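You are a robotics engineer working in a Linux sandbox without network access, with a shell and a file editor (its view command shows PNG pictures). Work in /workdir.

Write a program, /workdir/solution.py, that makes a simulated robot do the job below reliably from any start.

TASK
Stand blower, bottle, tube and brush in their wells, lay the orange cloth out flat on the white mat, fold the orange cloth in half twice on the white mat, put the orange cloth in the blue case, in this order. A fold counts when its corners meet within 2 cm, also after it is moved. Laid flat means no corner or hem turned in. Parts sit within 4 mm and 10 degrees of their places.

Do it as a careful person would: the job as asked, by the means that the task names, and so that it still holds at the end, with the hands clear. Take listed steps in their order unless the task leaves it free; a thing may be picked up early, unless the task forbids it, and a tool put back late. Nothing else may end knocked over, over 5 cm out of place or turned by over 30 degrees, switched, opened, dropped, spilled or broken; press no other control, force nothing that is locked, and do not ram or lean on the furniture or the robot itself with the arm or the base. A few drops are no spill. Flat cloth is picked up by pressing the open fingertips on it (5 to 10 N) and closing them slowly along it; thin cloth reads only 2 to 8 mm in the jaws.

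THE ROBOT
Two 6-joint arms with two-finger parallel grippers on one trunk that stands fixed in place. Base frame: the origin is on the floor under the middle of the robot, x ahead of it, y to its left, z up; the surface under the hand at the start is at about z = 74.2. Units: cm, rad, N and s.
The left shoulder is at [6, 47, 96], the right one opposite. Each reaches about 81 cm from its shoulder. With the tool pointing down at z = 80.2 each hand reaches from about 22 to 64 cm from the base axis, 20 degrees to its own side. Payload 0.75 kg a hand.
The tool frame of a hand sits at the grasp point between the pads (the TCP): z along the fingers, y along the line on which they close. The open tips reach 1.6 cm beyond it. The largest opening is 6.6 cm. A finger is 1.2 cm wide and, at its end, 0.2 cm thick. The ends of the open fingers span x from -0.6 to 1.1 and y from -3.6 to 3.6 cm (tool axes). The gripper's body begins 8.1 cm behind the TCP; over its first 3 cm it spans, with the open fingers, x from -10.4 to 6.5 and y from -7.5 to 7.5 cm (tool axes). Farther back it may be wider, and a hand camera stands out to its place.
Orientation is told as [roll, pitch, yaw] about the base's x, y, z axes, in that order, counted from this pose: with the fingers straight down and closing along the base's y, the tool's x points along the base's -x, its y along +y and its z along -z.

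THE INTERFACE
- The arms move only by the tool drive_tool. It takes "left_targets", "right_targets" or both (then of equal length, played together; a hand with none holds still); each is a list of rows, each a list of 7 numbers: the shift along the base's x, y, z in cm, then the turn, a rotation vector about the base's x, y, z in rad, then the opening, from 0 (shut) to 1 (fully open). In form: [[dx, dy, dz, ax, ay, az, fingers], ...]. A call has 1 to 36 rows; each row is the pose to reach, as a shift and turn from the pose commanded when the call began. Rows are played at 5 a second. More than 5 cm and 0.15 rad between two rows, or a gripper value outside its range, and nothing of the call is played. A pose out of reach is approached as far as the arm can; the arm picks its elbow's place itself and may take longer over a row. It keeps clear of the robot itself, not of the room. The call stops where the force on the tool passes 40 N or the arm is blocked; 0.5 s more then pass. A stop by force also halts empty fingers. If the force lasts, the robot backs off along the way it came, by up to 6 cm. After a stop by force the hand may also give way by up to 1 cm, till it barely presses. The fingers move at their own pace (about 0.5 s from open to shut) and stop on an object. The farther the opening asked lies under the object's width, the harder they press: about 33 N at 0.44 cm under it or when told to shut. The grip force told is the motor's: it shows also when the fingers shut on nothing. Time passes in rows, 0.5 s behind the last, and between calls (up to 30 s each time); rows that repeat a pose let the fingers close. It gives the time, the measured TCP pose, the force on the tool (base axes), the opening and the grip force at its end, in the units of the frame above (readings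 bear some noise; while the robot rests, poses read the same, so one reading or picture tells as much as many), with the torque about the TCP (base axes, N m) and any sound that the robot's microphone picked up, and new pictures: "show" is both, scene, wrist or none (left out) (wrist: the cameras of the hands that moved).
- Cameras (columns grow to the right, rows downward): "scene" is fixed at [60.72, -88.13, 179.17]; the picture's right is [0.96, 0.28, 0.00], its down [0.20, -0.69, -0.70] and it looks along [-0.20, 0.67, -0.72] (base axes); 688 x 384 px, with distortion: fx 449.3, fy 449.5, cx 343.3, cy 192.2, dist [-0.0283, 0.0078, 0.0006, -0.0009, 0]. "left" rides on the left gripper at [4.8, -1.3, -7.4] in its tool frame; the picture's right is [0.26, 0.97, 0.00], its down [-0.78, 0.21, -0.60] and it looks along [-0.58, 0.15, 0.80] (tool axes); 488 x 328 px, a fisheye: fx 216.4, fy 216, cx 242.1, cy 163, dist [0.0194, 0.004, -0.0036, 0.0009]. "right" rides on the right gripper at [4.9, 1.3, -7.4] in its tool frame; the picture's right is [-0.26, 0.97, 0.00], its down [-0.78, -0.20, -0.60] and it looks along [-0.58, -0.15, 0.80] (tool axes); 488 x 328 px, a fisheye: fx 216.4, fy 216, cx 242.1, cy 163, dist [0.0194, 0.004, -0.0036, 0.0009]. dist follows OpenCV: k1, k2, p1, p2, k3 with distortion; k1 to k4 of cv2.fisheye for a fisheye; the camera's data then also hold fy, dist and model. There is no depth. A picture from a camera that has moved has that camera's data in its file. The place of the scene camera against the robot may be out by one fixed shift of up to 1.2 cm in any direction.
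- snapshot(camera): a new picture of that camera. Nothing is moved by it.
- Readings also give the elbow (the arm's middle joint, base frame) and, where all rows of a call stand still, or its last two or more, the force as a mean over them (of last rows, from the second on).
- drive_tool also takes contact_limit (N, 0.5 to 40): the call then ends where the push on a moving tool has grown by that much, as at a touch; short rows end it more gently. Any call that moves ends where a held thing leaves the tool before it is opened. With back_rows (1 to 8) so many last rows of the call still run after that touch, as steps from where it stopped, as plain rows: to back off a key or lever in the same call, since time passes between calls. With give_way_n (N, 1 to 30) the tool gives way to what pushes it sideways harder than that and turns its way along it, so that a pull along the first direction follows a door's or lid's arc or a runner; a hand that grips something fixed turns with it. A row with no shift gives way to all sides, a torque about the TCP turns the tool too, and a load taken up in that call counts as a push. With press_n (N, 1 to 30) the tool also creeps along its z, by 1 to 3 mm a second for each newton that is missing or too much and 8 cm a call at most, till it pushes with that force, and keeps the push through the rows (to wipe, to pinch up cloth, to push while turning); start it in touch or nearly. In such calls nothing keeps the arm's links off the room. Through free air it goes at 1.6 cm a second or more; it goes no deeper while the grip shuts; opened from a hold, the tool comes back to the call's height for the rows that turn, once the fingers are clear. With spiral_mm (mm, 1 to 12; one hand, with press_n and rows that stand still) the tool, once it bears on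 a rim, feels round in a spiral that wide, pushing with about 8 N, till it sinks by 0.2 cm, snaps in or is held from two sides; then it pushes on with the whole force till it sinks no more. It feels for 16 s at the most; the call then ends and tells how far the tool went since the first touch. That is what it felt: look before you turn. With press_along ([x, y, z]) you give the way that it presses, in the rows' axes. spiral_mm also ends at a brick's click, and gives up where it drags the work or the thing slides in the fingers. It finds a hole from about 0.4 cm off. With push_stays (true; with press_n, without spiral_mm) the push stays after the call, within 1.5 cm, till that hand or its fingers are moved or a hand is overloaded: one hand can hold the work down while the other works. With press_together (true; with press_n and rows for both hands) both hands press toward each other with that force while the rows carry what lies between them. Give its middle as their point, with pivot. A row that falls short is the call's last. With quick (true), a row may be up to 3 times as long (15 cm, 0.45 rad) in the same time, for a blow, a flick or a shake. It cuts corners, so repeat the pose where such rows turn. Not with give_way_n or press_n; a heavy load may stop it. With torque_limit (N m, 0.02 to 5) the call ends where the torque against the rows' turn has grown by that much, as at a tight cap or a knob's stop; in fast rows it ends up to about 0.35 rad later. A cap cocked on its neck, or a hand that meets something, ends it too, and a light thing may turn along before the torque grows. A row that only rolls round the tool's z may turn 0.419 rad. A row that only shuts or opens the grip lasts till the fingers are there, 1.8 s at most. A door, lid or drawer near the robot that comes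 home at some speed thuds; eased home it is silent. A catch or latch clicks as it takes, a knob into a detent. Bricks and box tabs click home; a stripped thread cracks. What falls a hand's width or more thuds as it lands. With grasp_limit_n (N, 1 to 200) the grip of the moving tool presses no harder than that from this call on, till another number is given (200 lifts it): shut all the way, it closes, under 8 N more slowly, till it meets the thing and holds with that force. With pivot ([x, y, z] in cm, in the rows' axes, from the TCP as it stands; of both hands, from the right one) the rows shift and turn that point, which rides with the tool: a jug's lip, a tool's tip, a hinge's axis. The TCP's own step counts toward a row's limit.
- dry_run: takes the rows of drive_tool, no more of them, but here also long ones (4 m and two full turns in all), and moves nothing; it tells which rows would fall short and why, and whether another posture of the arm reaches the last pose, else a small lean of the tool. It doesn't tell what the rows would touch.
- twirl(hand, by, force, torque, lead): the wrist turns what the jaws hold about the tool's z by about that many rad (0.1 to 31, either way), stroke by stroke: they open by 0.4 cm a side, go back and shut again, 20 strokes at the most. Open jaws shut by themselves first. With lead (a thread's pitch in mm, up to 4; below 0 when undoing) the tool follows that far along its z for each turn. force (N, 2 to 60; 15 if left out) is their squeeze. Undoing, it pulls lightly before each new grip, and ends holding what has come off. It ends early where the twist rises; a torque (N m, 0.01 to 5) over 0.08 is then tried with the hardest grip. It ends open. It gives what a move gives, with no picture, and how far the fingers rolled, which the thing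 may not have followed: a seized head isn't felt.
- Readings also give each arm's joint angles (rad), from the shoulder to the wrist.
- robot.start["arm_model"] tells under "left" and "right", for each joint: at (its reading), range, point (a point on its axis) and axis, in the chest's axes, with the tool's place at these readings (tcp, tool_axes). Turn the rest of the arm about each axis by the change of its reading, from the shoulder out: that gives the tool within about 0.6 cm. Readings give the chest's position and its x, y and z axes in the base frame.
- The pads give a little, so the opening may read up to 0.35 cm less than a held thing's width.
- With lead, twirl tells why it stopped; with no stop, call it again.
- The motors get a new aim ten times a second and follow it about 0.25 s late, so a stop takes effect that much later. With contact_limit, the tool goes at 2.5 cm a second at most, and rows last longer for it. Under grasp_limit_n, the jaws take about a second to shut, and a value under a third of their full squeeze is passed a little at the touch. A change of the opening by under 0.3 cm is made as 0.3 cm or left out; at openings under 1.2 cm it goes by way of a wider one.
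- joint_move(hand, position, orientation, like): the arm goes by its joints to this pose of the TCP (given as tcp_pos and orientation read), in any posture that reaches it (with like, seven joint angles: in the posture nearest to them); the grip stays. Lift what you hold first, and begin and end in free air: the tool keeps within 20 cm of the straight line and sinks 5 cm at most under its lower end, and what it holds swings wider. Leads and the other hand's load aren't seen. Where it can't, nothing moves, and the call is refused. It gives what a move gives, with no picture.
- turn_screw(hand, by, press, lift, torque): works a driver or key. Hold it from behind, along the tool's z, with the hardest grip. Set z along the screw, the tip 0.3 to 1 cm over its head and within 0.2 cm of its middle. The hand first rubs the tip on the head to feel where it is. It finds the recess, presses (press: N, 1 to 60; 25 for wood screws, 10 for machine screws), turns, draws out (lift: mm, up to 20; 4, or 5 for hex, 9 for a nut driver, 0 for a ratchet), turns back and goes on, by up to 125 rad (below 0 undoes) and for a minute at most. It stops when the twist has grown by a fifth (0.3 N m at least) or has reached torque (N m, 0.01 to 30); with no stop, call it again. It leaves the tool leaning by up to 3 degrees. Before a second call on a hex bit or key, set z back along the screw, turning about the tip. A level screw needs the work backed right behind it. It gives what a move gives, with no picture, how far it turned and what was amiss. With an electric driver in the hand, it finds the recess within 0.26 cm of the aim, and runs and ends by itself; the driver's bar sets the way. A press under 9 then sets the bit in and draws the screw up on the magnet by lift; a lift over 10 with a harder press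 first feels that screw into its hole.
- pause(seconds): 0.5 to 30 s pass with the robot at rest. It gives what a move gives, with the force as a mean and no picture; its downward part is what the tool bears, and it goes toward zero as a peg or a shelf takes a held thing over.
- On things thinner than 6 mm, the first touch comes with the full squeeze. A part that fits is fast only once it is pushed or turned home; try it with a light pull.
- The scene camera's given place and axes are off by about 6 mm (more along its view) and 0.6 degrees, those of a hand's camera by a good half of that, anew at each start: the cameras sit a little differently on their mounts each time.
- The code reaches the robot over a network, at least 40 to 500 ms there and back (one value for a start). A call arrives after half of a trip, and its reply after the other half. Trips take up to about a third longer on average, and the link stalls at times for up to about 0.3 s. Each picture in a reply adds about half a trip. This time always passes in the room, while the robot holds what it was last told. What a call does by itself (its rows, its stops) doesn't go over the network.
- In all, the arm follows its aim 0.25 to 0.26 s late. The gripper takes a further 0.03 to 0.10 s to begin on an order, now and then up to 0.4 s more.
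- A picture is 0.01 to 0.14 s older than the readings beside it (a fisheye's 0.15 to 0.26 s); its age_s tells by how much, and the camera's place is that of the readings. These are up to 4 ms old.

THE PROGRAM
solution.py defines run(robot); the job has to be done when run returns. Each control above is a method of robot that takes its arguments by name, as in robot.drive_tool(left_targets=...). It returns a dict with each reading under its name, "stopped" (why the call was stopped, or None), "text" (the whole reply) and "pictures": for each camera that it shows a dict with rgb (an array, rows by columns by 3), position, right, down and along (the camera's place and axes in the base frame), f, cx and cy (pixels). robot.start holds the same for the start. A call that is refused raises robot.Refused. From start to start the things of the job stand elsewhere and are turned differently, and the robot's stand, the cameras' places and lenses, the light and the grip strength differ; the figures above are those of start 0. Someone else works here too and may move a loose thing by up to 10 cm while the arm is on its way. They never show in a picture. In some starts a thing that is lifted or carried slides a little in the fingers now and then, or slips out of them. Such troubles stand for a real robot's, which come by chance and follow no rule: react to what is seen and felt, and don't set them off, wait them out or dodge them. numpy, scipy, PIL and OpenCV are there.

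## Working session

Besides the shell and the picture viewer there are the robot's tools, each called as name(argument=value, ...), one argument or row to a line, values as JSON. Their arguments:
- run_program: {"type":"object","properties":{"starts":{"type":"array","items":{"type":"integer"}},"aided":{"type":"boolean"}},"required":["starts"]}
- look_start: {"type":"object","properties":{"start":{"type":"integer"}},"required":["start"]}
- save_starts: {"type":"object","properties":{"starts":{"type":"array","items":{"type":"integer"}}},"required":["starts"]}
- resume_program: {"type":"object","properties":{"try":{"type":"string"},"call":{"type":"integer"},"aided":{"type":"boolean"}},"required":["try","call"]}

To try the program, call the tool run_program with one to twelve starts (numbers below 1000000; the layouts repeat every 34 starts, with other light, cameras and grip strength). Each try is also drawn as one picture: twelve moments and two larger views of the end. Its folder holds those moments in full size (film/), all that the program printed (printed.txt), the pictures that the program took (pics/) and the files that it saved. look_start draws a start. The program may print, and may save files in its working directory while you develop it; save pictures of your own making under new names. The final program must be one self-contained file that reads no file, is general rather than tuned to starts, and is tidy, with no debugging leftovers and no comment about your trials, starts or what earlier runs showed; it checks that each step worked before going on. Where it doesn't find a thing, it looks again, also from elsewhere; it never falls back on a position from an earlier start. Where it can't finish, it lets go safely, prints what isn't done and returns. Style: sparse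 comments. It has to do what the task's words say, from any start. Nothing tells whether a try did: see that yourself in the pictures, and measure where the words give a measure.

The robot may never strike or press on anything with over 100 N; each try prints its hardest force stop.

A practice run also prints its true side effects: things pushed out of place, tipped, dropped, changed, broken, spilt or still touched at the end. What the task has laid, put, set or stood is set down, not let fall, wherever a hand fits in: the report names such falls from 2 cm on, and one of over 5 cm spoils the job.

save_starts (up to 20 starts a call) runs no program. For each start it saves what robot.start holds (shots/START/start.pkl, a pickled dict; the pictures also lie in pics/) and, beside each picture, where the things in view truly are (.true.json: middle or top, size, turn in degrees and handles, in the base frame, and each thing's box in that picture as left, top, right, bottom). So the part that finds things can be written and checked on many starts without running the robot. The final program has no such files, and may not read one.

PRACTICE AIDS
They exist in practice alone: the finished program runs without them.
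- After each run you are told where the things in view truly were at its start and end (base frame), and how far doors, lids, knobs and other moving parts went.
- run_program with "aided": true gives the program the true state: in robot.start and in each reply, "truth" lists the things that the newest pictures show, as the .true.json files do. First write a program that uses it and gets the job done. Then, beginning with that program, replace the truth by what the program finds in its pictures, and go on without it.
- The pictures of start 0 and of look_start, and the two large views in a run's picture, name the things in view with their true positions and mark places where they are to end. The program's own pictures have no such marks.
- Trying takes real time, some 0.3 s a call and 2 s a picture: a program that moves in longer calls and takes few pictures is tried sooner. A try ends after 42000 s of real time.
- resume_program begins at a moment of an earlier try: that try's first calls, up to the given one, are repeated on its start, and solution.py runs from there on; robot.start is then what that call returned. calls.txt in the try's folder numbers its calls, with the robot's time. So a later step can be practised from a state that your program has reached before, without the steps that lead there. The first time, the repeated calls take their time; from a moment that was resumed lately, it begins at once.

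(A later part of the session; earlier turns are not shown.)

```bash
cd /workdir && cat src/e_outline.py src/f_cloth.py | head -c 29000
```

```text
# ---------------------------------------------------------------- seeing cloth

SIDE = 29.8
# after no, one and two folds: least and most area, shortest and longest sides, deepest dent
SHAPES = ((805, 920, (27.5, 31.5), 1.1),
          (390, 470, ([13.2, 28, 13.2, 28], [15.9, 31, 15.9, 31]), 1.3),
          (180, 245, (12.8, 16.1), 1.5))


def is_orange(rgb):
    red, green, blue = np.moveaxis(rgb, -1, 0)
    clipped = red > 238
    return np.maximum(red - green, clipped * (green - blue)) > 0.085 * (rgb.sum(-1) + 20)


class Vertex:
    """A place where the outline turns sharply; it may be a corner of the cloth or only the end of a fold."""

    def __init__(self, outline, index):
        self.index = index
        self.point = outline.at(index)
        self.ways, self.runs, lines, bends = [], [], [], []
        for sense in (1, -1):
            points = outline.at(index + sense * np.arange(3, 14))
            way = np.linalg.svd(points - points.mean(0))[2][0]
            way *= np.sign(way @ (points[-1] - points[0]))
            self.ways.append(way)
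            lines.append(points.mean(0))
            bends.append(np.abs(cross(way, points - points.mean(0))).max())
            self.runs.append(outline.straight_run(index, sense))
        self.angle = np.arccos(np.clip(self.ways[0] @ self.ways[1], -1, 1))
        self.outward = -unit(self.ways[0] + self.ways[1])
        tip = lines[0] + self.ways[0] * cross(lines[1] - lines[0], self.ways[1]) / (cross(*self.ways) + 1e-6)
        self.blunt, self.bend = norm(tip - self.point), max(bends)
        self.score = np.exp(-((self.angle - np.pi / 2) / 0.3) ** 2 - (self.blunt / 0.8) ** 2 - (self.bend / 0.25) ** 2)


class Outline:
    """The outline of the cloth on the table, counterclockwise, as some pictures agree on it."""

    STEP = 0.25

    def __init__(self, views, centre):
        self.views = views
        self.grid = Grid(centre, 42, 0.14)
        cloth, bare = np.any([self.cover(view) for view in views], 0)
        mask = cv2.morphologyEx((cloth & ~bare).astype(np.uint8), cv2.MORPH_CLOSE, np.ones((3, 3)))
        contours = cv2.findContours(mask, cv2.RETR_EXTERNAL, cv2.CHAIN_APPROX_NONE)[0]
        self.area = max(map(cv2.contourArea, contours), default=0) * self.grid.step**2
        if self.area < 50:
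            raise Lost("the cloth is not in sight")
        contour = max(contours, key=cv2.contourArea)
        self.mask = cv2.drawContours(np.zeros_like(mask), [contour], -1, 1, -1) > 0
        self.centre = at_height(self.grid.xy[self.mask].mean(0), MAT_Z)
        self.whole = np.sum(ndimage.binary_dilation(self.mask, iterations=2) & ~cloth & ~bare) < 25
        points = ndimage.gaussian_filter1d(self.grid.origin + self.grid.step * contour[:, 0, ::-1], 1.2, axis=0, mode="wrap")
        if cross(points, np.roll(points, -1, 0)).sum() < 0:
            points = points[::-1]
        length = np.r_[0, np.cumsum(norm(np.diff(points, axis=0)))]
        self.points = at_height(np.c_[[np.interp(np.arange(0, length[-1], self.STEP), length, c) for c in points.T]].T, MAT_Z)
        ahead, behind = (unit(np.roll(self.points, shift, 0) - self.points) for shift in (-7, 7))
        sharpness = np.where(cross(ahead, behind) > 0, (ahead * behind).sum(1), -1)
        peaks = (sharpness > -0.8) & (sharpness == ndimage.maximum_filter1d(sharpness, 13, mode="wrap"))
        self.vertices = [Vertex(self, index) for index in np.flatnonzero(peaks)]

    def cover(self, view):
        """Where the picture shows cloth, and where it shows that there is none."""
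        rgb = self.grid.draw(view, view.colours(), MAT_Z + 0.1)
        orange = is_orange(rgb)
        return orange, ~orange & ((rgb.max(-1) > 85) | (greenness(rgb) > 0.06))

    def moved_in(self, view):
        return np.sum(ndimage.binary_erosion(self.mask, iterations=9) & self.cover(view)[1]) * self.grid.step**2 > 14

    def at(self, index):
        return self.points[index % len(self.points)]

    def straight_run(self, index, sense):
        """For how many steps from this point on the outline stays about straight."""
        points = self.at(index + sense * np.arange(int(SIDE / self.STEP) + 4))
        for count in range(8, len(points), 2):
            chord = points[count] - points[0]
            if np.abs(cross(unit(chord), points[:count] - points[0])).max() > 0.3 + 0.03 * norm(chord):
                break
        return count - 2

    def depth(self, points):
        """How far points lie inside the outline."""
        contour = self.points[:, :2].astype(np.float32)
        return np.array([cv2.pointPolygonTest(contour, (float(x), float(y)), True) for x, y, _ in np.atleast_2d(points)])

    def quad(self, yaw=0.0):
        """Where straight lines fitted to the four sides meet, counterclockwise from the near right."""
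        corners = at_height(cv2.boxPoints(cv2.minAreaRect(self.points[:, :2].astype(np.float32))), MAT_Z)
        middle = corners.mean(0)
        corners = np.array(sorted(corners, key=lambda corner: wrap(bearing(corner - middle) - yaw)))
        for _ in range(2):
            lines = []
            for a, b in zip(corners, np.roll(corners, -1, 0)):
                share, inside = (self.points - a) @ (b - a) / norm(b - a) ** 2, cross(unit(b - a), self.points - a)
                near = self.points[(np.abs(share - 0.5) < 0.42) & (inside < 4)]
                if len(near) < 8:
                    return corners
                fit = cv2.fitLine(near[:, :2].astype(np.float32), cv2.DIST_L1, 0, 0.01, 0.01).ravel()
                lines.append((at_height(fit[2:], MAT_Z), at_height(fit[:2], 0.0)))
            corners = np.array([p + u * cross(q - p, v) / (cross(u, v) + 1e-6) for (p, u), (q, v) in zip(lines[-1:] + lines, lines)])
        return corners

    def sides(self):
        """The lengths of the right, far, left and near side."""
        return norm(np.roll(self.quad(), -1, 0) - self.quad())

    def yaw(self):
        near_right, far_right, far_left, near_left = self.quad()
        return bearing(far_right + far_left - near_right - near_left)

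    def dents(self):
        """How far the outline falls short of its four corners, and of its sides at the most."""
        corners = self.quad()
        along = np.vstack([np.linspace(a, b, 21)[2:-2] for a, b in zip(corners, np.roll(corners, -1, 0))])
        return -self.depth(corners), -self.depth(along).min()

    def is_folded(self, times):
        """Whether this is the outline of the whole cloth, a half or a quarter of it, with nothing turned in or standing out."""
        least, most, (short, long), dent = SHAPES[times]
        sides, (corners, along) = self.sides(), self.dents()
        return (self.whole and least < self.area < most and corners.max() < dent and along < dent + 0.3
                and np.all(sides > short) and np.all(sides < long))


# ---------------------------------------------------------------- handling cloth

FOREARM = 30.3
HAND_BALLS = np.array([(-8, 0, -11, 2.5), (-4, 0, -11, 2.5), (4.5, 0, -9, 2.5), (0, 5, -10.5, 2.5), (0, -5, -10.5, 2.5),
                       (0, 0, -12, 3.5), (0, 0, -18, 4), (0, 0, -4.5, 2.5), (0, 0, -1, 1.5)])


def arms_gap(poses):
    """How near the two hands come to each other, or to the other's forearm."""
    balls = []
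    for arm, (p, R) in poses.items():
        wrist = p + R @ TIP - HAND_LENGTH * R[:, 2]
        out = wrist - arm.shoulder
        elbow = wrist - out / 2 + np.sqrt(max(FOREARM**2 - out @ out / 4, 0)) * unit(np.cross(out, np.cross(UP, out)))
        balls.append(np.r_[np.c_[p + HAND_BALLS[:, :3] @ R.T, HAND_BALLS[:, 3]], np.linspace([*wrist, 4.5], [*elbow, 4.5], 9)])
    a, b = balls
    return np.min(norm(a[:, None, :3] - b[:, :3]) - a[:, 3:] - b[:, 3])


class Grip:
    """Where the open fingertips come down on the cloth, the bearing on which they close, and how they shift meanwhile."""

    def __init__(self, point, closing, width, drift=np.zeros(3), lean=np.zeros(3), slope=0.0):
        self.point, self.closing, self.width = at_height(point, MAT_Z), closing, width
        self.drift, self.lean, self.slope = drift, lean, slope
        self.pose = None


class ClothHands(ItemHands):
    """Looks at the cloth, pinches it and lets go of it."""

    def __init__(self, robot):
        super().__init__(robot)
        self.cloth_at = self.outline = None
        self.misses = 0
        self.wary = True

    def cloth_views(self, centre, height, dip):
        """Pictures from two sides, by both hands where both get there."""
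        poses = {arm: self.viewpoint(arm, centre, height, -arm.side * np.pi / 2 - bearing(centre - arm.shoulder), 0.7, dip)
                 for arm in self.arms if abs(centre[1]) < 22}
        if poses and None not in poses.values() and arms_gap(poses) > 2:
            self.move({arm: [arm.raised(arm.pose, 86 - arm.pose[0][2]), pose] for arm, pose in poses.items()},
                      dict.fromkeys(poses, 1.0), step=3.5, rest=2)
            return [self.look(arm) for arm in self.arms]
        arm = min(self.arms, key=lambda arm: norm(centre - arm.shoulder))
        return [view for swing in (0.6, -0.6) if (view := self.look_at(arm, centre, height - 5, swing + dip - 0.37))]

    def see_cloth(self, height=37.0):
        places = [self.cloth_at] + [self.mat.point(x, y) for x, y in ((-8, 35), (0, 0), (12, 35), (-5, -30))]
        for centre in [place for place in places if place is not None]:
            try:
                outline = Outline(self.cloth_views(centre, height, 0.37), centre)
                if norm((outline.centre - centre)[:2]) > 9:
                    outline = Outline(self.cloth_views(outline.centre, height, 0.37), outline.centre)
                if not outline.whole:
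                    outline = Outline(outline.views + self.cloth_views(outline.centre, height, 0.62), outline.centre)
            except Lost:
                continue
            self.cloth_at, self.outline = outline.centre, outline
            note(self, outline)  #D
            return outline
        raise Trouble("the cloth is nowhere to be seen")

    def can_take(self, arm, grip):
        pose = grip.pose = (arm.level_hand if grip.width else arm.hand)(grip.point, grip.closing, grip.lean)
        return (bool(pose) and self.room(pose) > 1 and hand_gap(pose, grip.width, self.obstacles()) > 0.5
                and arm.reaches(pose, (pose[0] + 5 * UP, pose[1])))

    def bear_down(self, rows, press=4, **options):
        """Plays rows of (shift, opening) while the fingertips press on the table."""
        targets = {arm.name + "_targets": [[*map(float, shift), 0.0, 0.0, 0.0, float(grip)] for shift, grip in steps]
                   for arm, steps in rows.items()}
        for arm, steps in rows.items():
            arm.grip = steps[-1][1]
        return self.call("drive_tool", **targets, press_n=press, press_along=[0, 0, -1], **options)["stopped"]

    def land(self, arms, press=4):
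        for _ in range(5):
            before = {arm: arm.tip[2] for arm in arms}
            self.bear_down({arm: [(np.zeros(3), arm.grip)] * 4 for arm in arms}, press)
            if all(before[arm] - arm.tip[2] < 0.04 or arm.force[2] > press + 1.5 for arm in arms):
                break

    def hover(self, grips):
        """Brings the hands over their grips and sees whether the cloth is still there."""
        if len(grips) == 1:
            self.take_turn(*grips)
        goals = {arm: arm.raised(grip.pose, 10) for arm, grip in grips.items()}
        ways = [arm.sweep(arm.pose, goal, np.linspace(0.1, 0.9, 9)) for arm, goal in goals.items()]
        if len(grips) == 2 and min(arms_gap(dict(zip(goals, poses))) for poses in zip(*ways)) < 1.5:
            self.park(*grips)
            self.move({arm: [(arm.shoulder + (aside := rot(0.4 * arm.side * UP)) @ (p - arm.shoulder) + 5 * UP, aside @ R)]
                       for arm, (p, R) in goals.items()}, step=3)
        self.move({arm: [goal] for arm, goal in goals.items()}, dict.fromkeys(grips, 1.0), step=3)
        self.wary = not (self.wary and any(self.outline.moved_in(self.look(arm)) for arm in grips))
        if not self.wary:
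            raise Lost("the cloth is not where it was")

    def touch_down(self, grips, press, within=1.0):
        """Presses the fingertips, both bearing alike, on the cloth."""
        tips = {arm: grip.point + abs(grip.slope) * grip.width / 2 * UP for arm, grip in grips.items()}
        axes = {arm: rot(grip.slope * heading(grip.closing - np.pi / 2)) @ grip.pose[1] for arm, grip in grips.items()}

        def above(height):
            return {arm: [(tips[arm] + height * UP - axes[arm] @ TIP, axes[arm])] for arm in grips}

        for _ in range(3):
            self.move(above(2.5), {arm: grip.width / FULL_OPEN for arm, grip in grips.items()}, step=2)
            self.move(above(0.5), step=1.2)
            self.land(grips, press)
            miss = {arm: at_height(arm.tip - grip.point, 0.0) for arm, grip in grips.items()}
            log("  down", *[np.r_[miss[a][:2], slope(a), a.tip[2], a.force[2]] for a in grips])  #D
            tilt = {arm: (arm.slope - grip.slope) * (grip.width > 0) for arm, grip in grips.items()}
            if all(abs(tilt[arm]) < 0.014 + 0.15 * abs(grip.slope) and norm(miss[arm]) < within for arm, grip in grips.items()):
                return
            for arm in grips:
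                tips[arm] = tips[arm] - 0.8 * miss[arm]
                axes[arm] = rot(0.8 * tilt[arm] * np.cross(UP, axes[arm][:, 1])) @ axes[arm]

    def pinch(self, grips, press=4, squeeze=15, thickness=0.07, within=0.4):
        self.touch_down(grips, press, within)
        shares = np.r_[np.linspace(0, 1, 7)[1:], 1, 1]
        for _ in range(4):
            gaps = {arm: arm.opening * (arm.opening > 1.2) for arm in grips}
            stopped = self.bear_down({arm: [(s * gaps[arm] / grip.width * grip.drift, (1 - s) * gaps[arm] / FULL_OPEN) for s in shares]
                                      for arm, grip in grips.items()}, press, grasp_limit_n=squeeze)
            log("  closing", stopped, [(a.opening, self.reading[a.name + "_grasp_force"]) for a in grips])  #D
            if not stopped:
                break
        self.call("pause", seconds=1.0)
        rel(self, "  pinched")  #D
        if any(arm.opening < thickness for arm in grips):
            self.misses += 1
            self.unpinch(grips)
            raise Lost("the cloth did not come between the fingers")

    def unpinch(self, grips):
        """Opens the fingers on the table, so that they draw the pinched place smooth again."""
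        self.land(grips, 3)
        shares = np.r_[np.linspace(0, 1, 7)[1:], 1]
        rows = {}
        for arm, grip in grips.items():
            back = -rot(UP * (arm.closing - grip.closing)) @ grip.drift
            rows[arm] = [(s * back, s * grip.width / FULL_OPEN) for s in shares]
        self.bear_down(rows, 3, grasp_limit_n=200)
        self.lift_off(grips)

    def lift_off(self, arms):
        self.move({arm: [(arm.pose[0] + 1.5 * UP, arm.pose[1]), arm.raised(arm.pose, 6)] for arm in arms}, step=1.5)

    def release(self, sweeps, leans=None):
        """Opens a little and smooths the pinched place down along each hand's sweep."""
        self.fingers(dict.fromkeys(sweeps, 0.3), grasp_limit_n=200)
        self.trace({arm: [(arm.tip + sweep + rise * UP, arm.closing) for rise in (0, 7)] for arm, sweep in sweeps.items()},
                   step=1.0, leans=leans)

    def draw(self, routes, **options):
        """Moves hands that hold cloth."""
        stopped = self.trace(routes, **options)
        if stopped or any(arm.opening < 0.04 for arm in routes):
            log("  draw", stopped, [a.opening for a in routes])  #D
            raise Lost("the cloth has slipped")

    def drop_safely(self):
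        """Lays down on the mat whatever cloth is still in a hand."""
        holding = [arm for arm in self.arms if arm.grip == 0 and arm.opening > 0.04]
        empty = [arm for arm in self.arms if arm not in holding]
        if empty:
            self.park(*empty)
            self.fingers(dict.fromkeys(empty, 1.0), grasp_limit_n=200)
        if holding:
            middle = np.mean([arm.tip for arm in holding], 0)
            high = max(middle[2], MAT_Z + 14)
            for x, y in ((-8, 2), (-2, 8), (0, 14)):
                place = self.mat.point(x, y * sum(arm.side for arm in holding), 1.5)
                stations = at_height(middle, high), at_height(place, high), place
                with contextlib.suppress(OutOfReach):
                    self.trace({arm: [(arm.tip + station - middle, arm.closing) for station in stations] for arm in holding})
                    break
            else:
                self.move({arm: [(at_height(arm.pose[0], high), arm.pose[1])]
                           + [arm.radial_hand(self.mat.point(-5, 12 * arm.side, z)) for z in (14, 1.5)] for arm in holding})
            self.fingers(dict.fromkeys(holding, 0.6), grasp_limit_n=200)
            self.lift_off(holding)
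            self.cloth_at = self.mat.point(-4, 0)


# ---------------------------------------------------------------- spreading the cloth

# a swing that throws the hanging cloth out behind the hands: how far they are short of their goal, and how high
SWING = (19, 31.5), (31, 31.5), (20, 25), (15, 15), (11, 11), (6, 7)
RAISING = (8, 0), (20, 0.3), (28, 0.65), (33, 1)


class Hang:
    """Where both hands are while the cloth hangs between them, to be laid down away from the robot (way 1) or towards it (-1)."""

    def __init__(self, mat, grips, turns, way):
        self.mat, self.grips, self.turns, self.way = mat, grips, turns, way
        left, right = (grip.point + grip.drift for grip in grips.values())
        self.first, self.half = (left + right) / 2, norm(left - right) / 2 - 0.5
        self.skew, self.aside = wrap(bearing(left - right) - np.pi / 2 - mat.yaw), 0.0

    def at(self, x, z, share=1.0):
        """Each hand's point and closing, this share of the way from the grips to a hem held at x across the mat."""
        centre = at_height(self.first + share * (self.mat.point(x, self.aside) - self.first), MAT_Z + z)
        across = heading(self.mat.yaw + np.pi / 2 + (1 - share) * self.skew)
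        places = {}
        for arm, grip in self.grips.items():
            inset = 1.3 + (grip.width - 0.6) * np.cos(grip.closing + self.turns[arm] - self.mat.yaw) ** 2
            places[arm] = (centre + arm.side * self.half * across - share * self.way * inset * self.mat.R[:, 0],
                           grip.closing + share * self.turns[arm])
        return places

    def poses(self, *place):
        return {arm: arm.hand(*hold) for arm, hold in self.at(*place).items()}

    def keep_off(self, balls, end):
        """Shifts the lay to the left till the right hand stays clear of these balls."""
        arm = [*self.grips][1]
        for self.aside in np.arange(0, 8, 0.5):
            holds = [(self.at(end - back * self.way, z)[arm], out) for back, z, out in ((11, 9, 0), (6, 6, 0), (0, 0, 3))]
            if all(hand_gap(arm.hand(point - out * self.mat.R[:, 1], closing), 4.0, balls) > 0 for (point, closing), out in holds):
                return

    def gap(self):
        return min(arms_gap({arm: grip.pose for arm, grip in self.grips.items()}), arms_gap(self.poses(-16, 0)) - 4 * (self.half > 10.5),
                   *[arms_gap(self.poses(0, z, share)) for z, share in RAISING])


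class Spreader(ClothHands):
    """Hangs the cloth by its likeliest corners and lays it down, again and again, till it lies flat."""

    def __init__(self, robot):
        super().__init__(robot)
        self.stale = 0  # how often a nearly flat cloth has been laid again without being turned
        self.strokes = np.zeros(4)

    def corner_grips(self, arm, outline, vertex, toward):
        """Ways to pinch a vertex. Cloth rises in a fold when the fingers close along a hem; on the bias it only shrinks."""
        width = 3.6 + 0.7 * (self.misses % 3)
        grips = []
        for way in sorted(vertex.ways, key=lambda way: -way @ toward, reverse=self.misses % 2 == 1):
            inward = np.cross(UP, way) * np.sign(cross(vertex.outward, way))
            point = vertex.point + (width / 2 + 0.7 + 1.3 / np.tan(np.clip(vertex.angle, 0.7, 1.8))) * way + 1.3 * inward
            grips += [Grip(point, bearing(way) + flip, width, width / 2 * way) for flip in (0, np.pi)]
        for skew in np.arange(1, 13) * np.pi / 6 + np.pi / 3:
            grips.append(Grip(vertex.point - 3.4 * vertex.outward, bearing(vertex.outward) + skew, 5.2))
        for rank, grip in enumerate(grips):
            grip.rank = min(rank // 2, 3)
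            if outline.depth(grip.point)[0] > 0.6 and self.case.gap(grip.point) > 4 and self.can_take(arm, grip):
                yield grip

    @staticmethod
    def twist(arm, point, closing):
        return wrap(closing - np.pi / 2 - bearing(point - arm.shoulder))

    def turns_freely(self, arm, grip, stations):
        """Whether the wrist can follow to these (point, turn)."""
        start = self.twist(arm, grip.point, grip.closing) + bearing(grip.point - arm.shoulder)
        return all(abs(start + turn - bearing(point - arm.shoulder)) < 2.65 for point, turn in [(grip.point, 0)] + stations)

    def drape(self, outline, vertex):
        """The left hand hangs the cloth by one corner and draws it out across the mat; gives whether it could."""
        arm = self.left
        end = next((p for y in np.arange(-11, 10) if norm(((p := self.mat.point(-6, y)) - arm.shoulder)[:2]) < 66), self.mat.point(-6, 10))
        start = self.mat.point(-6, min(self.mat.local(end)[1] + 55, 47))
        turn = wrap(self.mat.yaw - np.pi / 2 - bearing(vertex.outward))
        for grip, turn in itertools.product(self.corner_grips(arm, outline, vertex, -vertex.outward), (turn, turn - 2 * np.pi * np.sign(turn))):
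            early = turn - np.clip(turn, -1, 1)
            if self.turns_freely(arm, grip, [(start, early), (end, turn)]):
                break
        else:
            return False
        log("drape", outline.vertices.index(vertex), grip.rank, self.mat.local(grip.point), grip.closing, turn)  #D
        self.hover({arm: grip})
        self.pinch({arm: grip})
        early, late, way = grip.closing + early, grip.closing + turn, unit(end - start)
        self.draw({arm: [(grip.point + 12 * UP, grip.closing), (start + 42 * UP, early)]}, step=2.5)
        self.cloth_at = end - 17 * way
        self.draw({arm: [(start + 4 * way + 36 * UP, early), (start + 22 * way + 25 * UP, late),
                         (end - 7 * way + 4 * UP, late), (end + 0.6 * UP, late)]})
        self.unpinch({arm: grip})
        return True

    def lay_plan(self, outline, a, b):
        """How the left hand takes vertex a and the right hand b, or None."""
        line = b.point - a.point
        turn = wrap(self.mat.yaw - np.pi / 2 - bearing(line))
        if abs(turn) > 1.9:
            return None
        way = -np.sign(cross(line, outline.centre - a.point))
        options, turns = [], {}
        for arm, vertex in zip(self.arms, (a, b)):
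            turns[arm] = turn + np.clip(wrap(self.mat.yaw + np.arctan2(arm.side, way) - bearing(vertex.outward) - turn), -1.2, 1.2)
            stations = [(self.mat.point(x, 11 * arm.side), turns[arm]) for x in (-20, 15)]
            options.append([grip for grip in self.corner_grips(arm, outline, vertex, arm.side * line) if self.turns_freely(arm, grip, stations)][:4])
        hangs = [Hang(self.mat, dict(zip(self.arms, grips)), turns, way) for grips in itertools.product(*options)]
        return min([hang for hang in hangs if hang.gap() > 1.5], default=None,
                   key=lambda hang: sum(grip.rank for grip in hang.grips.values()) - 0.1 * min(hang.gap(), 8))

    def lay(self, hang, taut):
        """Swings the cloth out and lays it down. The hands come down inwards, which keeps the held corners from turning
        under, and then open on the mat while they draw the hem straight."""
        def along(*places, **options):
            self.draw({arm: [hang.at(*place)[arm] for place in places] for arm in self.arms}, **options)

        grips, way, across = hang.grips, hang.way, self.mat.R[:, 1]
        self.hover(grips)
        self.pinch(grips)
        self.cloth_at = self.mat.centre
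        along(*[(0, z, share) for z, share in RAISING])
        while hang.half < 17 and not taut:
            hang.half += 0.6
            along((0, 33), step=0.5)
            reached, pull = (self.left.tip - self.right.tip) @ across / 2, (self.right.force - self.left.force) @ across / 2
            log("   pull", hang.half, reached, pull)  #D
            if pull > 9 or (pull > 3 and reached < hang.half - 0.25):
                hang.half = reached - 0.5
                break
        near, far = max(STAND_X + 4.5 - self.mat.centre[0], -28), min(66.5 - self.mat.centre[0], FAR_WALL - 9)
        end = min(15, far - 1) if way > 0 else -16
        hang.keep_off(self.obstacles(), end)
        along((end - 7 * way, 31.5), rest=4)
        swing = [hang.poses(np.clip(end - back * way, near, far), z) for back, z in SWING]
        self.follow({arm: [poses[arm] for poses in swing] for arm in grips}, rest=0, quick=True)
        along((end - 2 * way, 4), (end, 2.8))
        hang.half -= np.clip((arms_gap(hang.poses(end, 0)) - 1) / 2, 0, 2)
        along((end, 0.6), step=0.8)
        self.land(grips, 2)
        self.bear_down({arm: [(5 * share * arm.side * across, min(1, 1.5 * share) * grip.width / FULL_OPEN)
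                              for share in np.r_[np.linspace(0.1, 1, 10), 1]] for arm, grip in grips.items()}, 2, grasp_limit_n=200)
        self.lift_off(grips)

    def haul(self, outline):
        """Lifts the cloth by any place that a hand can take and brings it to the mat."""
        inside = outline.grid.xy[::14, ::14][outline.mask[::14, ::14]]
        places = sorted(at_height(inside, MAT_Z), key=lambda place: norm(place - outline.centre))
        for place, arm, swing in itertools.product(places, self.arms, (0, 0.7, -0.7, 1.4, -1.4)):
            grip = Grip(place, bearing(place - arm.shoulder) + np.pi / 2 + swing, 5.0)
            if outline.depth(place)[0] > 2 and self.can_take(arm, grip) and hand_gap(grip.pose, grip.width, self.case.spheres()) > 0.5:
                log("haul", arm.name, place)  #D
                self.hover({arm: grip})
                self.pinch({arm: grip}, press=7)
                self.draw({arm: [(place + 32 * UP, grip.closing)]})
                return self.drop_safely()
        raise Trouble("the cloth is out of reach")

    def stroke_starts(self, arm, corner, outward, inward):
        """Where the shut fingers can come down near a corner to draw it outward along a hem."""
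        for inset, roll in itertools.product((1.0, 2.2, 3.5, 5.0), (0, np.pi / 2, -np.pi / 2)):
            closing = bearing(corner - arm.shoulder) + np.pi / 2 + roll
            start, end = (Grip(corner + inset * inward - back * outward, closing, 0.0) for back in (3.5, 1.0))
            if self.can_take(arm, start) and self.can_take(arm, end):
                start.pose = max(start.pose, end.pose, key=lambda pose: pose[1][2, 2])
                yield start

    def short_hem(self, outline):
        """The side that most needs drawing straight, or None."""
        dents = outline.dents()[0]
        need = SIDE - outline.sides() + np.maximum(dents, np.roll(dents, -1)) / 2 - self.strokes
        return np.argmax(need + [0, 0.5, 0, 0.5] * (need > 1.1)) if need.max() > 1.1 else None

    def smooth(self, outline):
        """Both hands press on the ends of a hem that lies short, draw it straight and brush its corners down."""
        side, corners = self.short_hem(outline), outline.quad()
        self.strokes[side] += 1
        ends = dict(zip(self.arms, corners[list(((0, 1), (2, 1), (2, 3), (3, 0))[side])]))
        middle = sum(ends.values()) / 2
        ways, inward = {arm: unit(end - middle) for arm, end in ends.items()}, unit(corners.mean(0) - middle)
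        pairs = itertools.product(*[self.stroke_starts(arm, end, ways[arm], inward) for arm, end in ends.items()])
        grips = next((dict(zip(ends, pair)) for pair in pairs if arms_gap({arm: grip.pose for arm, grip in zip(ends, pair)}) > 2), None)
        log("  stroke", side, grips and [((g.point - middle) @ inward, np.arccos(-g.pose[1][2, 2])) for g in grips.values()])  #D
        if not grips:
            self.strokes[side] = 9
            return
        self.hover(grips)
        self.touch_down(grips, 2)
        run = (SIDE - outline.sides()[side]) / 2 + 1.3
        self.bear_down({arm: [(share * run * ways[arm], 0.0) for share in np.r_[np.linspace(0.2, 1, 5), 1, 1]] for arm in grips}, 4)
        tell(self, "drawn")  #D
        self.trace({arm: [(arm.tip + 0.6 * UP, arm.closing)] for arm in grips})
        offs = {arm: Grip(end + (run + 1) * ways[arm] - inward, arm.closing, 0.0) for arm, end in ends.items()}
        if all(self
```

```bash
cd /workdir && cat src/e_outline.py src/f_cloth.py | tail -c +29001
```

```text
.can_take(arm, off) for arm, off in offs.items()):
            self.trace({arm: [(at_height(point, MAT_Z + 0.4), arm.closing) for point in (arm.tip, off.point)] for arm, off in offs.items()}, step=1.0)
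            tell(self, "brushed")  #D
        self.lift_off(grips)

    def pair_score(self, outline, a, b):
        """How much is to be gained by holding two vertices, and whether they are seen to be the ends of a straight hem."""
        line = b.point - a.point
        apart = norm(line)
        in_line = min(max(way @ line for way in a.ways), -min(way @ line for way in b.ways)) > 0.96 * apart
        hem = in_line and abs(apart - SIDE) < 2
        depths = cross(unit(line), outline.grid.xy[outline.mask] - a.point[:2])
        beyond = np.mean(depths > 0)
        score = (a.score + 0.15) * (b.score + 0.15) * np.exp(-abs(apart - SIDE) / 15 - min(beyond, 1 - beyond) / 0.25)
        if hem:
            # the swing opens what is turned in at the far end, but not along the sides
            filled = np.sum(np.abs(depths) < 24) * outline.grid.step**2 / (24 * SIDE)
            score *= 3 + 6 * min(filled, 1) ** 10
        if apart > SIDE + 2 and outline.area > 380:
            score *= 0.25
        if abs(line @ self.mat.R[:, 1]) > 0.7 * apart:
            score *= 0.3**self.stale
        return score * (1 if beyond > 0.5 else 2), hem

    def spread_once(self, outline):
        self.strokes = np.zeros(4)
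        couples = [(a, b) for a, b in itertools.permutations(outline.vertices, 2) if norm(a.point - b.point) > 15 and outline.area > 260]
        for (score, hem), a, b in sorted([(self.pair_score(outline, a, b), a, b) for a, b in couples], key=lambda option: -option[0][0]):
            hang = self.lay_plan(outline, a, b)
            if hang:
                log("lay", outline.vertices.index(a), outline.vertices.index(b), score, hem, [g.rank for g in hang.grips.values()], hang.skew, hang.way, self.stale)  #D
                if self.stale == 3:
                    hang.way = -hang.way
                self.lay(hang, hem)
                self.stale = (self.stale + 1) % 4 if outline.area > 650 and abs(hang.skew) < 0.8 else 0
                return
        vertices = outline.vertices if self.case.gap(outline.centre) > 0 else []
        for vertex in sorted(vertices, key=lambda v: -(v.score + 0.2) * norm(v.point - outline.centre) ** 2):
            if self.drape(outline, vertex):
                return
        self.haul(outline)
```

```bash
cd /workdir && grep -n "^def \|^class " dev.py && sed -n '/^def staged/,/^def [a-r]/p' dev.py | head -30 && sed -n '/^def trail/,/^def /p;/^def corners_of/,/^def /p;/^def tell/,/^def /p;/^def cc/,/^def /p;/^def rel/,/^def /p' dev.py && cat full.py && ls e8*.py e7*.py && grep -l "def slide" e*.py
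```

```text
5:def state_of(c):
9:class U(pickle.Unpickler):
12:def plain(o):
17:def unplain(o):
25:def dump(o,name): pickle.dump(plain(o),open(name+'.pkl','wb'))
26:def load(name): return unplain(pickle.load(open(name if name.endswith('.pkl') else name+'.pkl','rb')))
27:def checkpoint(c,name):
29:def restore(cls,robot,name):
41:def truth(c,name):
43:def sheet(ims,name,cols=3,scale=1):
52:def log(*a):
54:def ct(c):
57:class Exp:
73:def pinch(c,goals,width=4.0,force=4,z=MAT_Z,hover=6,rows=6):
87:def held(c,x,z,half,turn,y=0):
90:def run2(c,*ws,**k): return c.trace({a:[w[a] for w in ws] for a in c.arms},**k)
91:def forces(c): return c.reading['left_contact_force'],c.reading['right_contact_force']
92:def lay(e,near=-15.5):
106:def reach_pinch(c,a,p,yaw):
110:def pinch2(c,goals,force=4,z=MAT_Z,rows=7,keep=1.0):
131:def overview(e,tag=''):
134:def slope(a): return np.degrees(a.pose[1][2,1])
135:def press(c,arms,rows,force):
137:def pinch3(c,a,p,cl,w,force=4,bias=0,fix=True,rows=7):
152:def unpinch(c,a,w,force=3):
155:def tr(c,item,foot):
160:def record(cls,robot,body):
189:def overlay(v,it,f,axis=UP,h=None,size=380):
198:def note(c,o):
204:def draw_note(n,k=0,size=420,half=27,o=None,label=''):
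216:def snap(c,tag,*arms):
224:def HOOK(*a): pass
225:def zoom(c,tag,p,half=60):
229:def lay_exp(robot,variants,far=1,name='029_start3'):
246:def pairs(c):
249:def seen(c,h=37):
251:def trial(c,arm,point,closing,w,press,rows=6,drift=np.zeros(3),squeeze=200,lift=3,tag='',lean=np.zeros(3),undo=True):
264:def close(c,arm,p,tag,swings=(0,),h=13):
271:def stroke(c,lines,press=2,closing=None,w=0.0,rate=.6):
282:def corners_log(c,tag):
284:def cc(c):
286:def eye(c,arm,p,yaw,dist=9,h=3.5,lean=.75):
289:def edge_trial(c,arm,edge,inward,f,slope,press=5,gap=1.0,lift=7,flip=False,lean=np.zeros(3),squeeze=200):
297:def prows(c,arm,poses,grips,press=None):
304:def finger_pose(point,R,sign,w):
307:def grip_trial(c,arm,kind,edge,inward,flip,idx,f=4,slope=.05,press=5,lift=7,push=3):
330:class Still:
332:def left_end(c): o=cc(c); return at_height([o[[1,2],0].max()+2,o[[1,2],1].max()],MAT_Z),np.array([0,-1,0.]),True,[1,2]
333:def right_hem(c): o=cc(c); return at_height([o[[0,3],0].min(),o[[0,3],1].max()+2],MAT_Z),np.array([1,0,0.]),False,[0,3]
334:def rel(c,tag):
338:def big(c,tag,arm):
340:def snap(c,tag,*arms):
345:def two(c,o,hem=2.0,fold=1.2,lean=.45,flip=0,end=1.0,press=9,back=.5,shift=0,low=2.0):
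361:def one(c,o,hem=3.0,shift=0,press=9,top=16,end=-13.5,start=4):
372:def tiny(c,tag,arm,n=8):
374:def stages(c,arm,point,closing,w=6.5,press=9,rows=2,drift=0,marks=(5.5,4.5,3.5,2.5,1.3,0),slope=0,tag=''):
386:def popq():
390:def gather(c,arm,g,press,stop,rise,rows=5):
402:def topview(c,arm,p,tag,n=8):
405:def wide(c,tag,arm,n=6):
407:def snap(c,tag,*arms):
413:def side(c,arm,p,tag,yaw=-np.pi/2,n=6,dist=6,h=4):
418:def hands(c,tag,n=6):
422:def top(c,tag,h=37,half=20):
424:def glide(c,routes,grips=None,step=1.5,rest=1,**k):
433:def relu(c,tag,u):
437:def tell(c,tag):
441:def corner_note(c,view,grid,p):
447:def held_truly(c):
450:def near(c,tag,a):
454:def staged(c,G,press,sq,marks=(.65,.35,0),rows=3,arms=None):
465:def trail(a,F,g,w,way,pitch=0):
470:def corners_of(o):
def staged(c,G,press,sq,marks=(.65,.35,0),rows=3,arms=None):
    for m in marks:
        for _ in range(2):
            R={}
            for a,g in G.items():
                gap=a.opening; to=m*g.width
                R[a]=[(s*(gap-to)/g.width*g.drift,(gap+s*(to-gap))/6.6) for s in np.r_[np.linspace(0,1,rows+1)[1:],1]]
            if not c.bear_down(R,press,grasp_limit_n=sq): break
        if m==0: c.call('pause',seconds=.5)
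        tell(c,f'at {m}')
        for a in G if arms is None else arms: near(c,'',a)
def trail(a,F,g,w,way,pitch=0):
    tip=F+w/2*way
    for _ in range(3):
        p,R=a.hand(tip,g.closing,g.lean+pitch*way); tip=F+w/2*R[:,1]*np.sign(R[:,1]@way)
    return tip-R@TIP,R
def corners_of(o):
def cc(c):
    t=truth(c,'cloth'); return np.array(t['own_corners'])+getattr(c,'off',0)
def eye(c,arm,p,yaw,dist=9,h=3.5,lean=.75):
def rel(c,tag):
    if not truth(c,'cloth'): return log(tag,[(a.opening,c.reading[a.name+'_grasp_force']) for a in c.arms if a.opening<1.5])
    o=cc(c); m=o.mean(0); p=pairs(c)
    log(tag,'mid',m[:2],' '.join(f'{i}:({a:.1f} {b:.1f} {z:.1f})' for i,(a,b,z) in enumerate(np.c_[(o-m)[:,:2],o[:,2]-MAT_Z])),'pairs',p,[(a.opening,c.reading[a.name+'_grasp_force']) for a in c.arms if a.opening<1.5],'top',truth(c,'cloth')['top_z'])
def big(c,tag,arm):
def relu(c,tag,u):
    if not truth(c,'cloth'): return
    o=cc(c); m=o.mean(0); v=np.cross(UP,u)
    log(f'{tag:8}',' '.join(f'{i}:({(p-m)@u:.1f} {(p-m)@v:.1f} {p[2]-MAT_Z:.1f})' for i,p in enumerate(o)),'max',round(float(pairs(c).max()),1),[a.opening for a in c.arms],'top',truth(c,'cloth')['top_z'])
def tell(c,tag):
def tell(c,tag):
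    if not truth(c,'cloth'): return log(f'  {tag:8}',[a.opening for a in c.arms])
    o=c.mat.centre
    log(f'  {tag:8}',' '.join('%d:(%.1f %.1f %.1f)'%(i,*p) for i,p in enumerate(cc(c)-o)),'max',round(float(pairs(c).max()),1),[a.opening for a in c.arms],'R (%.1f %.1f %.1f)'%tuple(c.right.tip-o),'L (%.1f %.1f %.1f)'%tuple(c.left.tip-o),'top',truth(c,'cloth')['top_z'],(b:=truth(c,'blower')) and b['centre'][:2])
def corner_note(c,view,grid,p):
def trail(a,F,g,w,way,pitch=0):
    tip=F+w/2*way
    for _ in range(3):
        p,R=a.hand(tip,g.closing,g.lean+pitch*way); tip=F+w/2*R[:,1]*np.sign(R[:,1]@way)
    return tip-R@TIP,R
def corners_of(o):
def corners_of(o):
    Q=o.quad(); out=[]
    for q,a,b in zip(Q,np.roll(Q,1,0),np.roll(Q,-1,0)):
        u,v=unit(q-a),unit(q-b); P=o.points[norm(o.points-q)<3.5]-q
        out.append(q+np.percentile(P@u,80)*u+np.percentile(P@v,80)*v)
    return np.array(out)
ROUNDS=22
def run(robot):
    V['drag']=int(abs(robot.start['left_tcp_pos'][0])*100)%2; log('VARIANT',V)
    def body(c):
        try:
            c.calibrate(); c.calibrated=1; c.pack_items()
            c.park(*c.arms); checkpoint(c,'packed'); log('CALL',c.ncalls)
            c.pack_cloth(); c.park(*c.arms); log('DONE',c.reading['t'],c.ncalls)
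        except Trouble as e:
            log('FAILED',traceback.format_exc()[-500:]); print('FAILED',e); c.let_go_of_all()
    record(Job,robot,body)
e7.py
e70.py
e71.py
e72.py
e73.py
e74.py
e75.py
e76.py
e77.py
e78.py
e79.py
e8.py
e80.py
e81.py
e82.py
e83.py
```

```bash
cd /workdir && sed -n '/^class Arm/,/^class Rig/p' src/a_core.py | head -210
```

```text
class Arm:
    """Kinematics, calibration and motion of one arm. Poses are true TCP poses unless named nominal."""

    # joint zeros, base shift, base tilt, link lengths, camera shift, camera turn, tool shift
    PRIOR = np.r_[0.04, 0.015, 0.015, [0.04] * 3, 2.0, 2.0, 0.6, [0.01] * 2, [0.2] * 2, [0.5] * 3, [0.006] * 3, [0.05] * 3]
    FRICTION = np.array([2.0, 19.5, 5.5, 2.0, 3.5, 1.0]) / 1000

    def __init__(self, rig, name):
        self.rig, self.name = rig, name
        self.side = 1 if name == "left" else -1
        start = rig.reading
        model = start["arm_model"][name]
        chest, axes = np.array(start["chest position"]), orthonormal(np.array(start["chest axes"]).T)
        self.q0 = np.array(model["at"])[JOINTS]
        self.limits = np.array(model["range"])[JOINTS]
        self.points = chest + np.array(model["point"])[JOINTS] @ axes.T
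        self.axes = unit(np.array(model["axis"])[JOINTS]) @ axes.T
        self.p0, self.R0 = chest + axes @ model["tcp"], axes @ orthonormal(np.array(model["tool_axes"]).T)
        self.shoulder = self.points[1]
        self.errors = np.zeros(len(self.PRIOR))
        self.play = np.zeros(6)
        self.grip = 1.0
        self.white = np.ones(3)
        self.hidden = None
        self.mount = None
        self.sightings = []
        self.finger_edges = None

    # -- model

    @property
    def q(self):
        return np.array(self.rig.reading[self.name + "_joint angles"])[JOINTS]

    @property
    def opening(self):
        return self.rig.reading[self.name + "_opening"]

    @property
    def pose(self):
        return self.forward(self.q)[:2]

    @property
    def tip(self):
        p, R = self.pose
        return p + R @ TIP

    @property
    def closing(self):
        return bearing(self.pose[1][:, 1])

    @property
    def slope(self):
        return self.pose[1][2, 1]

    @property
    def force(self):
        return np.array(self.rig.reading[self.name + "_contact_force"])

    def forward(self, q, errors=None):
        """TCP, tool axes, and the points and axes of the joints."""
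        e = self.errors if errors is None else errors
        R = rot([e[9], e[10], 0])
        t = self.shoulder - R @ self.shoulder + e[6:9]
        points, axes = np.empty((6, 3)), np.empty((6, 3))
        for i in range(6):
            if i in (2, 3):
                t = t + R @ unit(self.points[i] - self.points[i - 1]) * e[9 + i]
            points[i], axes[i] = R @ self.points[i] + t, R @ self.axes[i]
            R = R @ rot(self.axes[i] * (q[i] + e[i] - self.q0[i]))
            t = points[i] - R @ self.points[i]
        return R @ (self.p0 + self.R0 @ e[19:22]) + t, R @ self.R0, points, axes

    def nominal(self, q):
        return self.forward(q, np.zeros_like(self.errors))[:2]

    def inverse(self, p, R, q=None, slack=False):
        """Joint readings for a pose, well inside the joints' ranges, or None; with slack, near enough will do."""
        if q is None:
            yaw = bearing(p - 20 * R[:, 2] - self.shoulder)
            roll = rotvec(attitude(yaw).T @ R)[2]
            q = np.array([-self.side * yaw, 0.3, 1.3, 0, 1.2, roll * np.sign(self.axes[5] @ self.R0[:, 2])])
        low, high = self.limits[:, 0] + 0.08, self.limits[:, 1] - 0.08
        low[2] = 0.3 if slack else 0.45
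        for _ in range(25):
            now, turn, points, axes = self.forward(q)
            miss = np.r_[p - now, 20 * rotvec(R @ turn.T)]
            if np.abs(miss).max() < 0.005:
                return q
            J = np.vstack([np.cross(axes, now - points).T, 20 * axes.T])
            step = np.linalg.solve(J.T @ J + 0.05 * np.eye(6), J.T @ miss)
            q = np.clip(q + step * min(1, 0.5 / np.abs(step).max()), low, high)
        return q if slack and np.abs(miss).max() < 1.5 else None

    def leaning(self, tip, closing, leans):
        """The first of these leans (level vectors, rad) that leaves the arm an easy reach, else the best."""
        tilts = norm(leans)[:, None]
        along = unit(leans) * np.sin(tilts) - UP * np.cos(tilts)
        wrist = tip - HAND_LENGTH * along - self.shoulder - self.errors[6:9]
        reach = norm(wrist) + 0.25 * np.maximum(0.0, -wrist[:, 2])
        best = np.argmin(np.maximum(reach, EASY_REACH))
        z = along[best]
        y = unit(np.cross(z, heading(closing + np.pi / 2)))
        R = np.array([np.cross(y, z), y, z]).T
        return (tip - R @ TIP, R), reach[best]

    def hand(self, tip, closing, lean=np.zeros(3)):
        """A pose with the fingertips at tip and tool y along the bearing closing, leaning out as far as the reach needs."""
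        outward = heading(bearing(tip - self.shoulder))
        return self.leaning(tip, closing, lean + np.outer(np.linspace(0, 1.3, 200), outward))[0]

    def radial_hand(self, tip):
        return self.hand(tip, bearing(tip - self.shoulder) + np.pi / 2)

    def level_hand(self, tip, closing, lean=np.zeros(3)):
        """As hand, but with both fingertips at one height; None where no such pose reaches."""
        across = heading(closing + np.pi / 2)
        outward = across * np.sign(across @ (tip - self.shoulder))
        pose, reach = self.leaning(tip, closing, np.outer(np.arange(lean @ outward, 0.76, 0.02), outward))
        return pose if reach < EASY_REACH + 0.8 else None

    def reach(self, pose):
        """How far the wrist lies from the shoulder."""
        p, R = pose
        return norm(p + R @ TIP - HAND_LENGTH * R[:, 2] - self.shoulder - self.errors[6:9])

    def raised(self, pose, height):
        """The pose lifted, and drawn in as far as the reach needs."""
        p, R = pose[0] + max(height, 0) * UP, pose[1]
        return p - max(0, self.reach((p, R)) - EASY_REACH) * heading(bearing(p - self.shoulder)), R

    def reaches(self, *poses):
        """Whether these poses keep the elbow and the wrist bent."""
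        return all(self.reach(pose) < EASY_REACH + 0.8 and (q := self.inverse(*pose)) is not None and q[4] > 0.17 for pose in poses)

    def camera(self, p, R, errors=None):
        e = self.errors if errors is None else errors
        return p + R @ (self.mount[0] + e[13:16]), R @ rot(e[16:19]) @ self.mount[1]

    def view(self, reading):
        view = View(reading["pictures"][self.name])
        view.q = np.array(reading[self.name + "_joint angles"])[JOINTS]
        view.opening = reading[self.name + "_opening"]
        view.white = self.white
        p, R = self.nominal(view.q)
        if self.mount is None:
            self.mount = R.T @ (view.p - p), R.T @ view.R
        view.hidden = self.hidden if view.opening > FULL_OPEN - 0.3 else None
        # the camera's given place is finer than the joint readings
        _, _, points, axes = self.forward(view.q, np.zeros_like(self.errors))
        J = np.vstack([np.cross(axes, view.p - points).T, 20 * axes.T])
        miss = np.r_[view.p - p - R @ self.mount[0], 20 * rotvec(view.R @ (R @ self.mount[1]).T)]
        view.q = view.q + np.linalg.solve(J.T @ J + 25 * np.eye(6), J.T @ miss)
        return self.corrected(view)

    def corrected(self, view, errors=None):
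        tool = self.forward(view.q, errors)[:2]
        view = view.placed(*self.camera(*tool, errors))
        view.tool = tool
        return view

    # -- calibration

    def fit(self, scale):
        def misses(e):
            parts = [e / self.PRIOR * scale]
            for view, (points, pixels, normal) in self.sightings:
                parts.append(0.5 * ((self.corrected(view, e).project(points) - pixels) * normal).sum(1))
            if self.finger_edges:
                view, points, pixels, normal = self.finger_edges
                seen = view.placed(*self.camera(np.zeros(3), np.eye(3), e)).project(points)
                parts.append(0.7 * ((seen - pixels) * normal).sum(1))
            return np.concatenate(parts)

        for _ in range(3):
            r = misses(self.errors)
            J = np.array([misses(self.errors + d) - r for d in np.diag(self.PRIOR * 0.01)]).T / 0.01
            weight = 1 / (1 + (r / scale) ** 2)
            weight[:len(self.PRIOR)] = 1
            self.errors = self.errors - self.PRIOR * np.linalg.solve(J.T * weight @ J, J.T * weight @ r)
        return np.median(np.abs(r[len(self.PRIOR):])) * 2

    def calibrate(self, views, mat):
        """Fits the arm's errors to the mat's edges and the outline of the fingers; gives the miss in pixels."""
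        backdrop = np.percentile([view.rgb.mean(-1) for view in views], 80, axis=0).astype(np.float32)
        backdrop = cv2.GaussianBlur(backdrop, (0, 0), 0.7)
        outline, tangents = finger_outline()
        for reach in (45, 25, 12, 5, 3):
            self.sightings = [(view, mat.edges_in(self.corrected(view), reach)) for view in views]
            if reach < 30:
                in_hand = views[0].placed(*self.camera(np.zeros(3), np.eye(3)))
                uv, normal, steps, strips = in_hand.across(outline, tangents, reach + 1)
                grey = sample(backdrop, strips)
                j, height = peak(grey[:, 4:] - grey[:, :-4])
                found = height > 8
                pixels = uv + normal * (steps[2] + 0.5 * j)[:, None]
                self.finger_edges = views[0], outline[found], pixels[found], normal[found]
            miss = self.fit(reach / 10)
        blobs = ndimage.label(backdrop < 0.4 * np.percentile(backdrop, 90))[0]
        rim = np.r_[blobs[-1], blobs[:, 0], blobs[:, -1]]
        self.hidden = ndimage.binary_dilation(ndimage.binary_fill_holes(np.isin(blobs, rim[rim > 0])), iterations=3)
        whites = np.vstack([mat.white_in(self.corrected(view)) for view in views])
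        if len(whites) > 20:
            self.white = np.median(whites, 0)
        return miss if sum(len(s[1][0]) for s in self.sightings) > 150 else np.inf

    # -- motion

    def lead(self, q, play):
        """How far the joints must be told past q to get there against sag and friction."""
```

```bash
cd /workdir && sed -n '/^class Rig/,$p' src/a_core.py | head -170; grep -n "slide" e7*.py e80.py | cut -c1-420 | head; sed -n '/def park/,/def calibrate/p' src/b_survey.py | head -30
```

```text
class Rig:
    """The robot: both arms, their cameras and the scene camera."""

    def __init__(self, robot):
        self.robot = robot
        self.reading = robot.start
        self.left, self.right = Arm(self, "left"), Arm(self, "right")
        self.arms = self.left, self.right
        self.scene_pose = None
        self.scene_white = np.ones(3)

    def call(self, tool, **arguments):
        try:
            reply = getattr(self.robot, tool)(**arguments)
        except self.robot.Refused as refusal:
            raise Trouble(f"{tool} was refused: {refusal}") from refusal
        self.reading = {**self.reading, **reply}
        return reply

    def look(self, arm):
        return arm.view({**self.reading, **self.call("snapshot", camera=arm.name)})

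    def scene(self, reply=None):
        view = View((reply or self.call("snapshot", camera="scene"))["pictures"]["scene"])
        view.white = self.scene_white
        return view.placed(*self.scene_pose) if self.scene_pose else view

    def follow(self, paths, grips=None, rest=1, **options):
        """Plays equally long lists of poses, one for each arm; gives the reason for a stop, if any."""
        grips = grips or {}
        paths = {arm: list(path) + [path[-1]] * rest for arm, path in paths.items()}
        count = len(next(iter(paths.values())))
        openings = {arm: np.r_[np.linspace(arm.grip, grips.get(arm, arm.grip), count - rest + 1)[1:],
                               [grips.get(arm, arm.grip)] * rest] for arm in paths}
        for arm, path in paths.items():
            if count > 36:
                arm.rows(path, openings[arm])
        for part in np.array_split(np.arange(count), -(-count // 36)):
            before = {arm: arm.q for arm in paths}
            plans = {arm: arm.rows([path[i] for i in part], openings[arm][part], 3 if options.get("quick") else 1)
                     for arm, path in paths.items()}
            reply = self.call("drive_tool", **{arm.name + "_targets": plan[0] for arm, plan in plans.items()}, **options)
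            for arm, (_, q, play) in plans.items():
                # a joint that has not moved has only taken up play
                taken_up = np.clip(play + (q - arm.q) / arm.FRICTION, -1, 1)
                arm.play = play if reply["stopped"] else np.where(np.abs(arm.q - before[arm]) > 0.005, play, taken_up)
                arm.grip = openings[arm][part[-1]]
            if reply["stopped"]:
                return reply["stopped"]
        return None

    def move(self, routes, grips=None, step=2.5, rest=1, **options):
        """Sweeps each arm through its list of poses, all in step."""
        def rows_for(arm, leg):
            poses = arm.sweep(*routes[arm][leg:leg + 2], np.linspace(0, 1, 7))
            return 6 * max(max(norm(b[0] - a[0]) / step, norm(rotvec(b[1] @ a[1].T)) / min(0.1, 0.06 * step))
                           for a, b in zip(poses, poses[1:]))

        routes = {arm: [arm.pose] + list(route) for arm, route in routes.items()}
        paths = {arm: [] for arm in routes}
        for leg in range(len(next(iter(routes.values()))) - 1):
            shares = np.linspace(0, 1, int(max(rows_for(arm, leg) for arm in routes)) + 2)[1:]
            for arm, route in routes.items():
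                paths[arm] += arm.sweep(*route[leg:leg + 2], shares)
        return self.follow(paths, grips, rest, **options)

    def trace(self, routes, grips=None, step=2.0, rest=1, leans=None, **options):
        """Moves the fingertips through lists of (point, bearing of closing), all in step."""
        nodes, leans = {}, {**dict.fromkeys(routes, np.zeros(3)), **(leans or {})}
        for arm, route in routes.items():
            closing = route[0][1] + wrap(arm.closing - route[0][1])
            nodes[arm] = np.array([[*arm.tip, closing]] + [[*point, angle] for point, angle in route])
        misfit = {arm: rotvec(arm.pose[1] @ arm.hand(n[0, :3], n[0, 3], leans[arm])[1].T) for arm, n in nodes.items()}
        rows = np.max([np.maximum(norm(np.diff(n[:, :3], axis=0)) / step, np.abs(np.diff(n[:, 3])) / 0.09)
                       for n in nodes.values()], axis=0)
        rows[0] = max(rows[0], max(norm(m) for m in misfit.values()) / 0.08, 1)
        marks = np.r_[0, np.cumsum(rows)]
        times = np.linspace(0, marks[-1], int(marks[-1]) + 2)[1:]
        paths = {arm: [] for arm in routes}
        for arm, n in nodes.items():
            for time in times:
                node = np.array([np.interp(time, marks, column) for column in n.T])
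                R = rot(misfit[arm] * max(0, 1 - time / marks[1])) @ arm.hand(node[:3], node[3], leans[arm])[1]
                paths[arm].append((node[:3] - R @ TIP, R))
        return self.follow(paths, grips, rest, **options)

    def go(self, arm, *poses, grip=None, **options):
        return self.move({arm: poses}, None if grip is None else {arm: grip}, **options)

    def lower(self, arm, pose, heights, **options):
        """Comes down towards a pose in stages, each of which corrects what friction left of the last."""
        for height in heights:
            if self.go(arm, (pose[0] + height * UP, pose[1]), step=0.8, **options):
                return False
        return True

    def fingers(self, grips, rows=2, **options):
        """Sets the openings and leaves the arms as they are."""
        targets = {arm.name + "_targets": [[0.0] * 6 + [float(g)] for g in np.r_[np.linspace(arm.grip, grip, rows + 1)[1:], grip]]
                   for arm, grip in grips.items()}
        for arm, grip in grips.items():
            arm.grip = grip
        return self.call("drive_tool", **targets, **options)
e70.py:21:        c.go(L,(p+k/2*out*across,S),step=.3); sl(c,'slide',o0); log('   slid',L.tip-R.tip-y0,L.force,R.force); near(c,'slide',L)
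    def park(self, *arms):
        self.move({arm: [arm.raised(arm.pose, 92 - arm.pose[0][2]), self.home(arm)] for arm in arms}, step=3.5)

    def radial(self, arm, p, tilt=0.0, roll=0.0):
        return np.asarray(p, float), attitude(bearing(p - arm.shoulder), tilt, roll)

    def find_mat(self):
        start = self.robot.start
        views = [self.scene(start)] + [arm.view(start) for arm in self.arms]
        for lean in (0.0, 0.3, None):
            self.mat = Mat.find(views)
            if self.mat:
                return
            if lean is None:
                raise Trouble("the white mat is not to be seen")
            for arm in self.arms:
                self.go(arm, (self.home(arm)[0] + 6 * UP, attitude(-arm.side * (0.9 - 2 * lean), lean)))
                views.append(self.look(arm))
            views.append(self.scene())

    def calibration_views(self, arm, plan):
        views = []
        for reach, turn, z, tilt, roll in plan:
            yaw = bearing(self.mat.centre - arm.shoulder) + arm.side * turn
            pose = at_height(arm.shoulder + reach * heading(yaw), z), attitude(yaw, tilt, arm.side * roll)
            try:
                self.go(arm, pose, step=3.5, rest=2)
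            except OutOfReach:
                continue
            views.append(self.look(arm))
```

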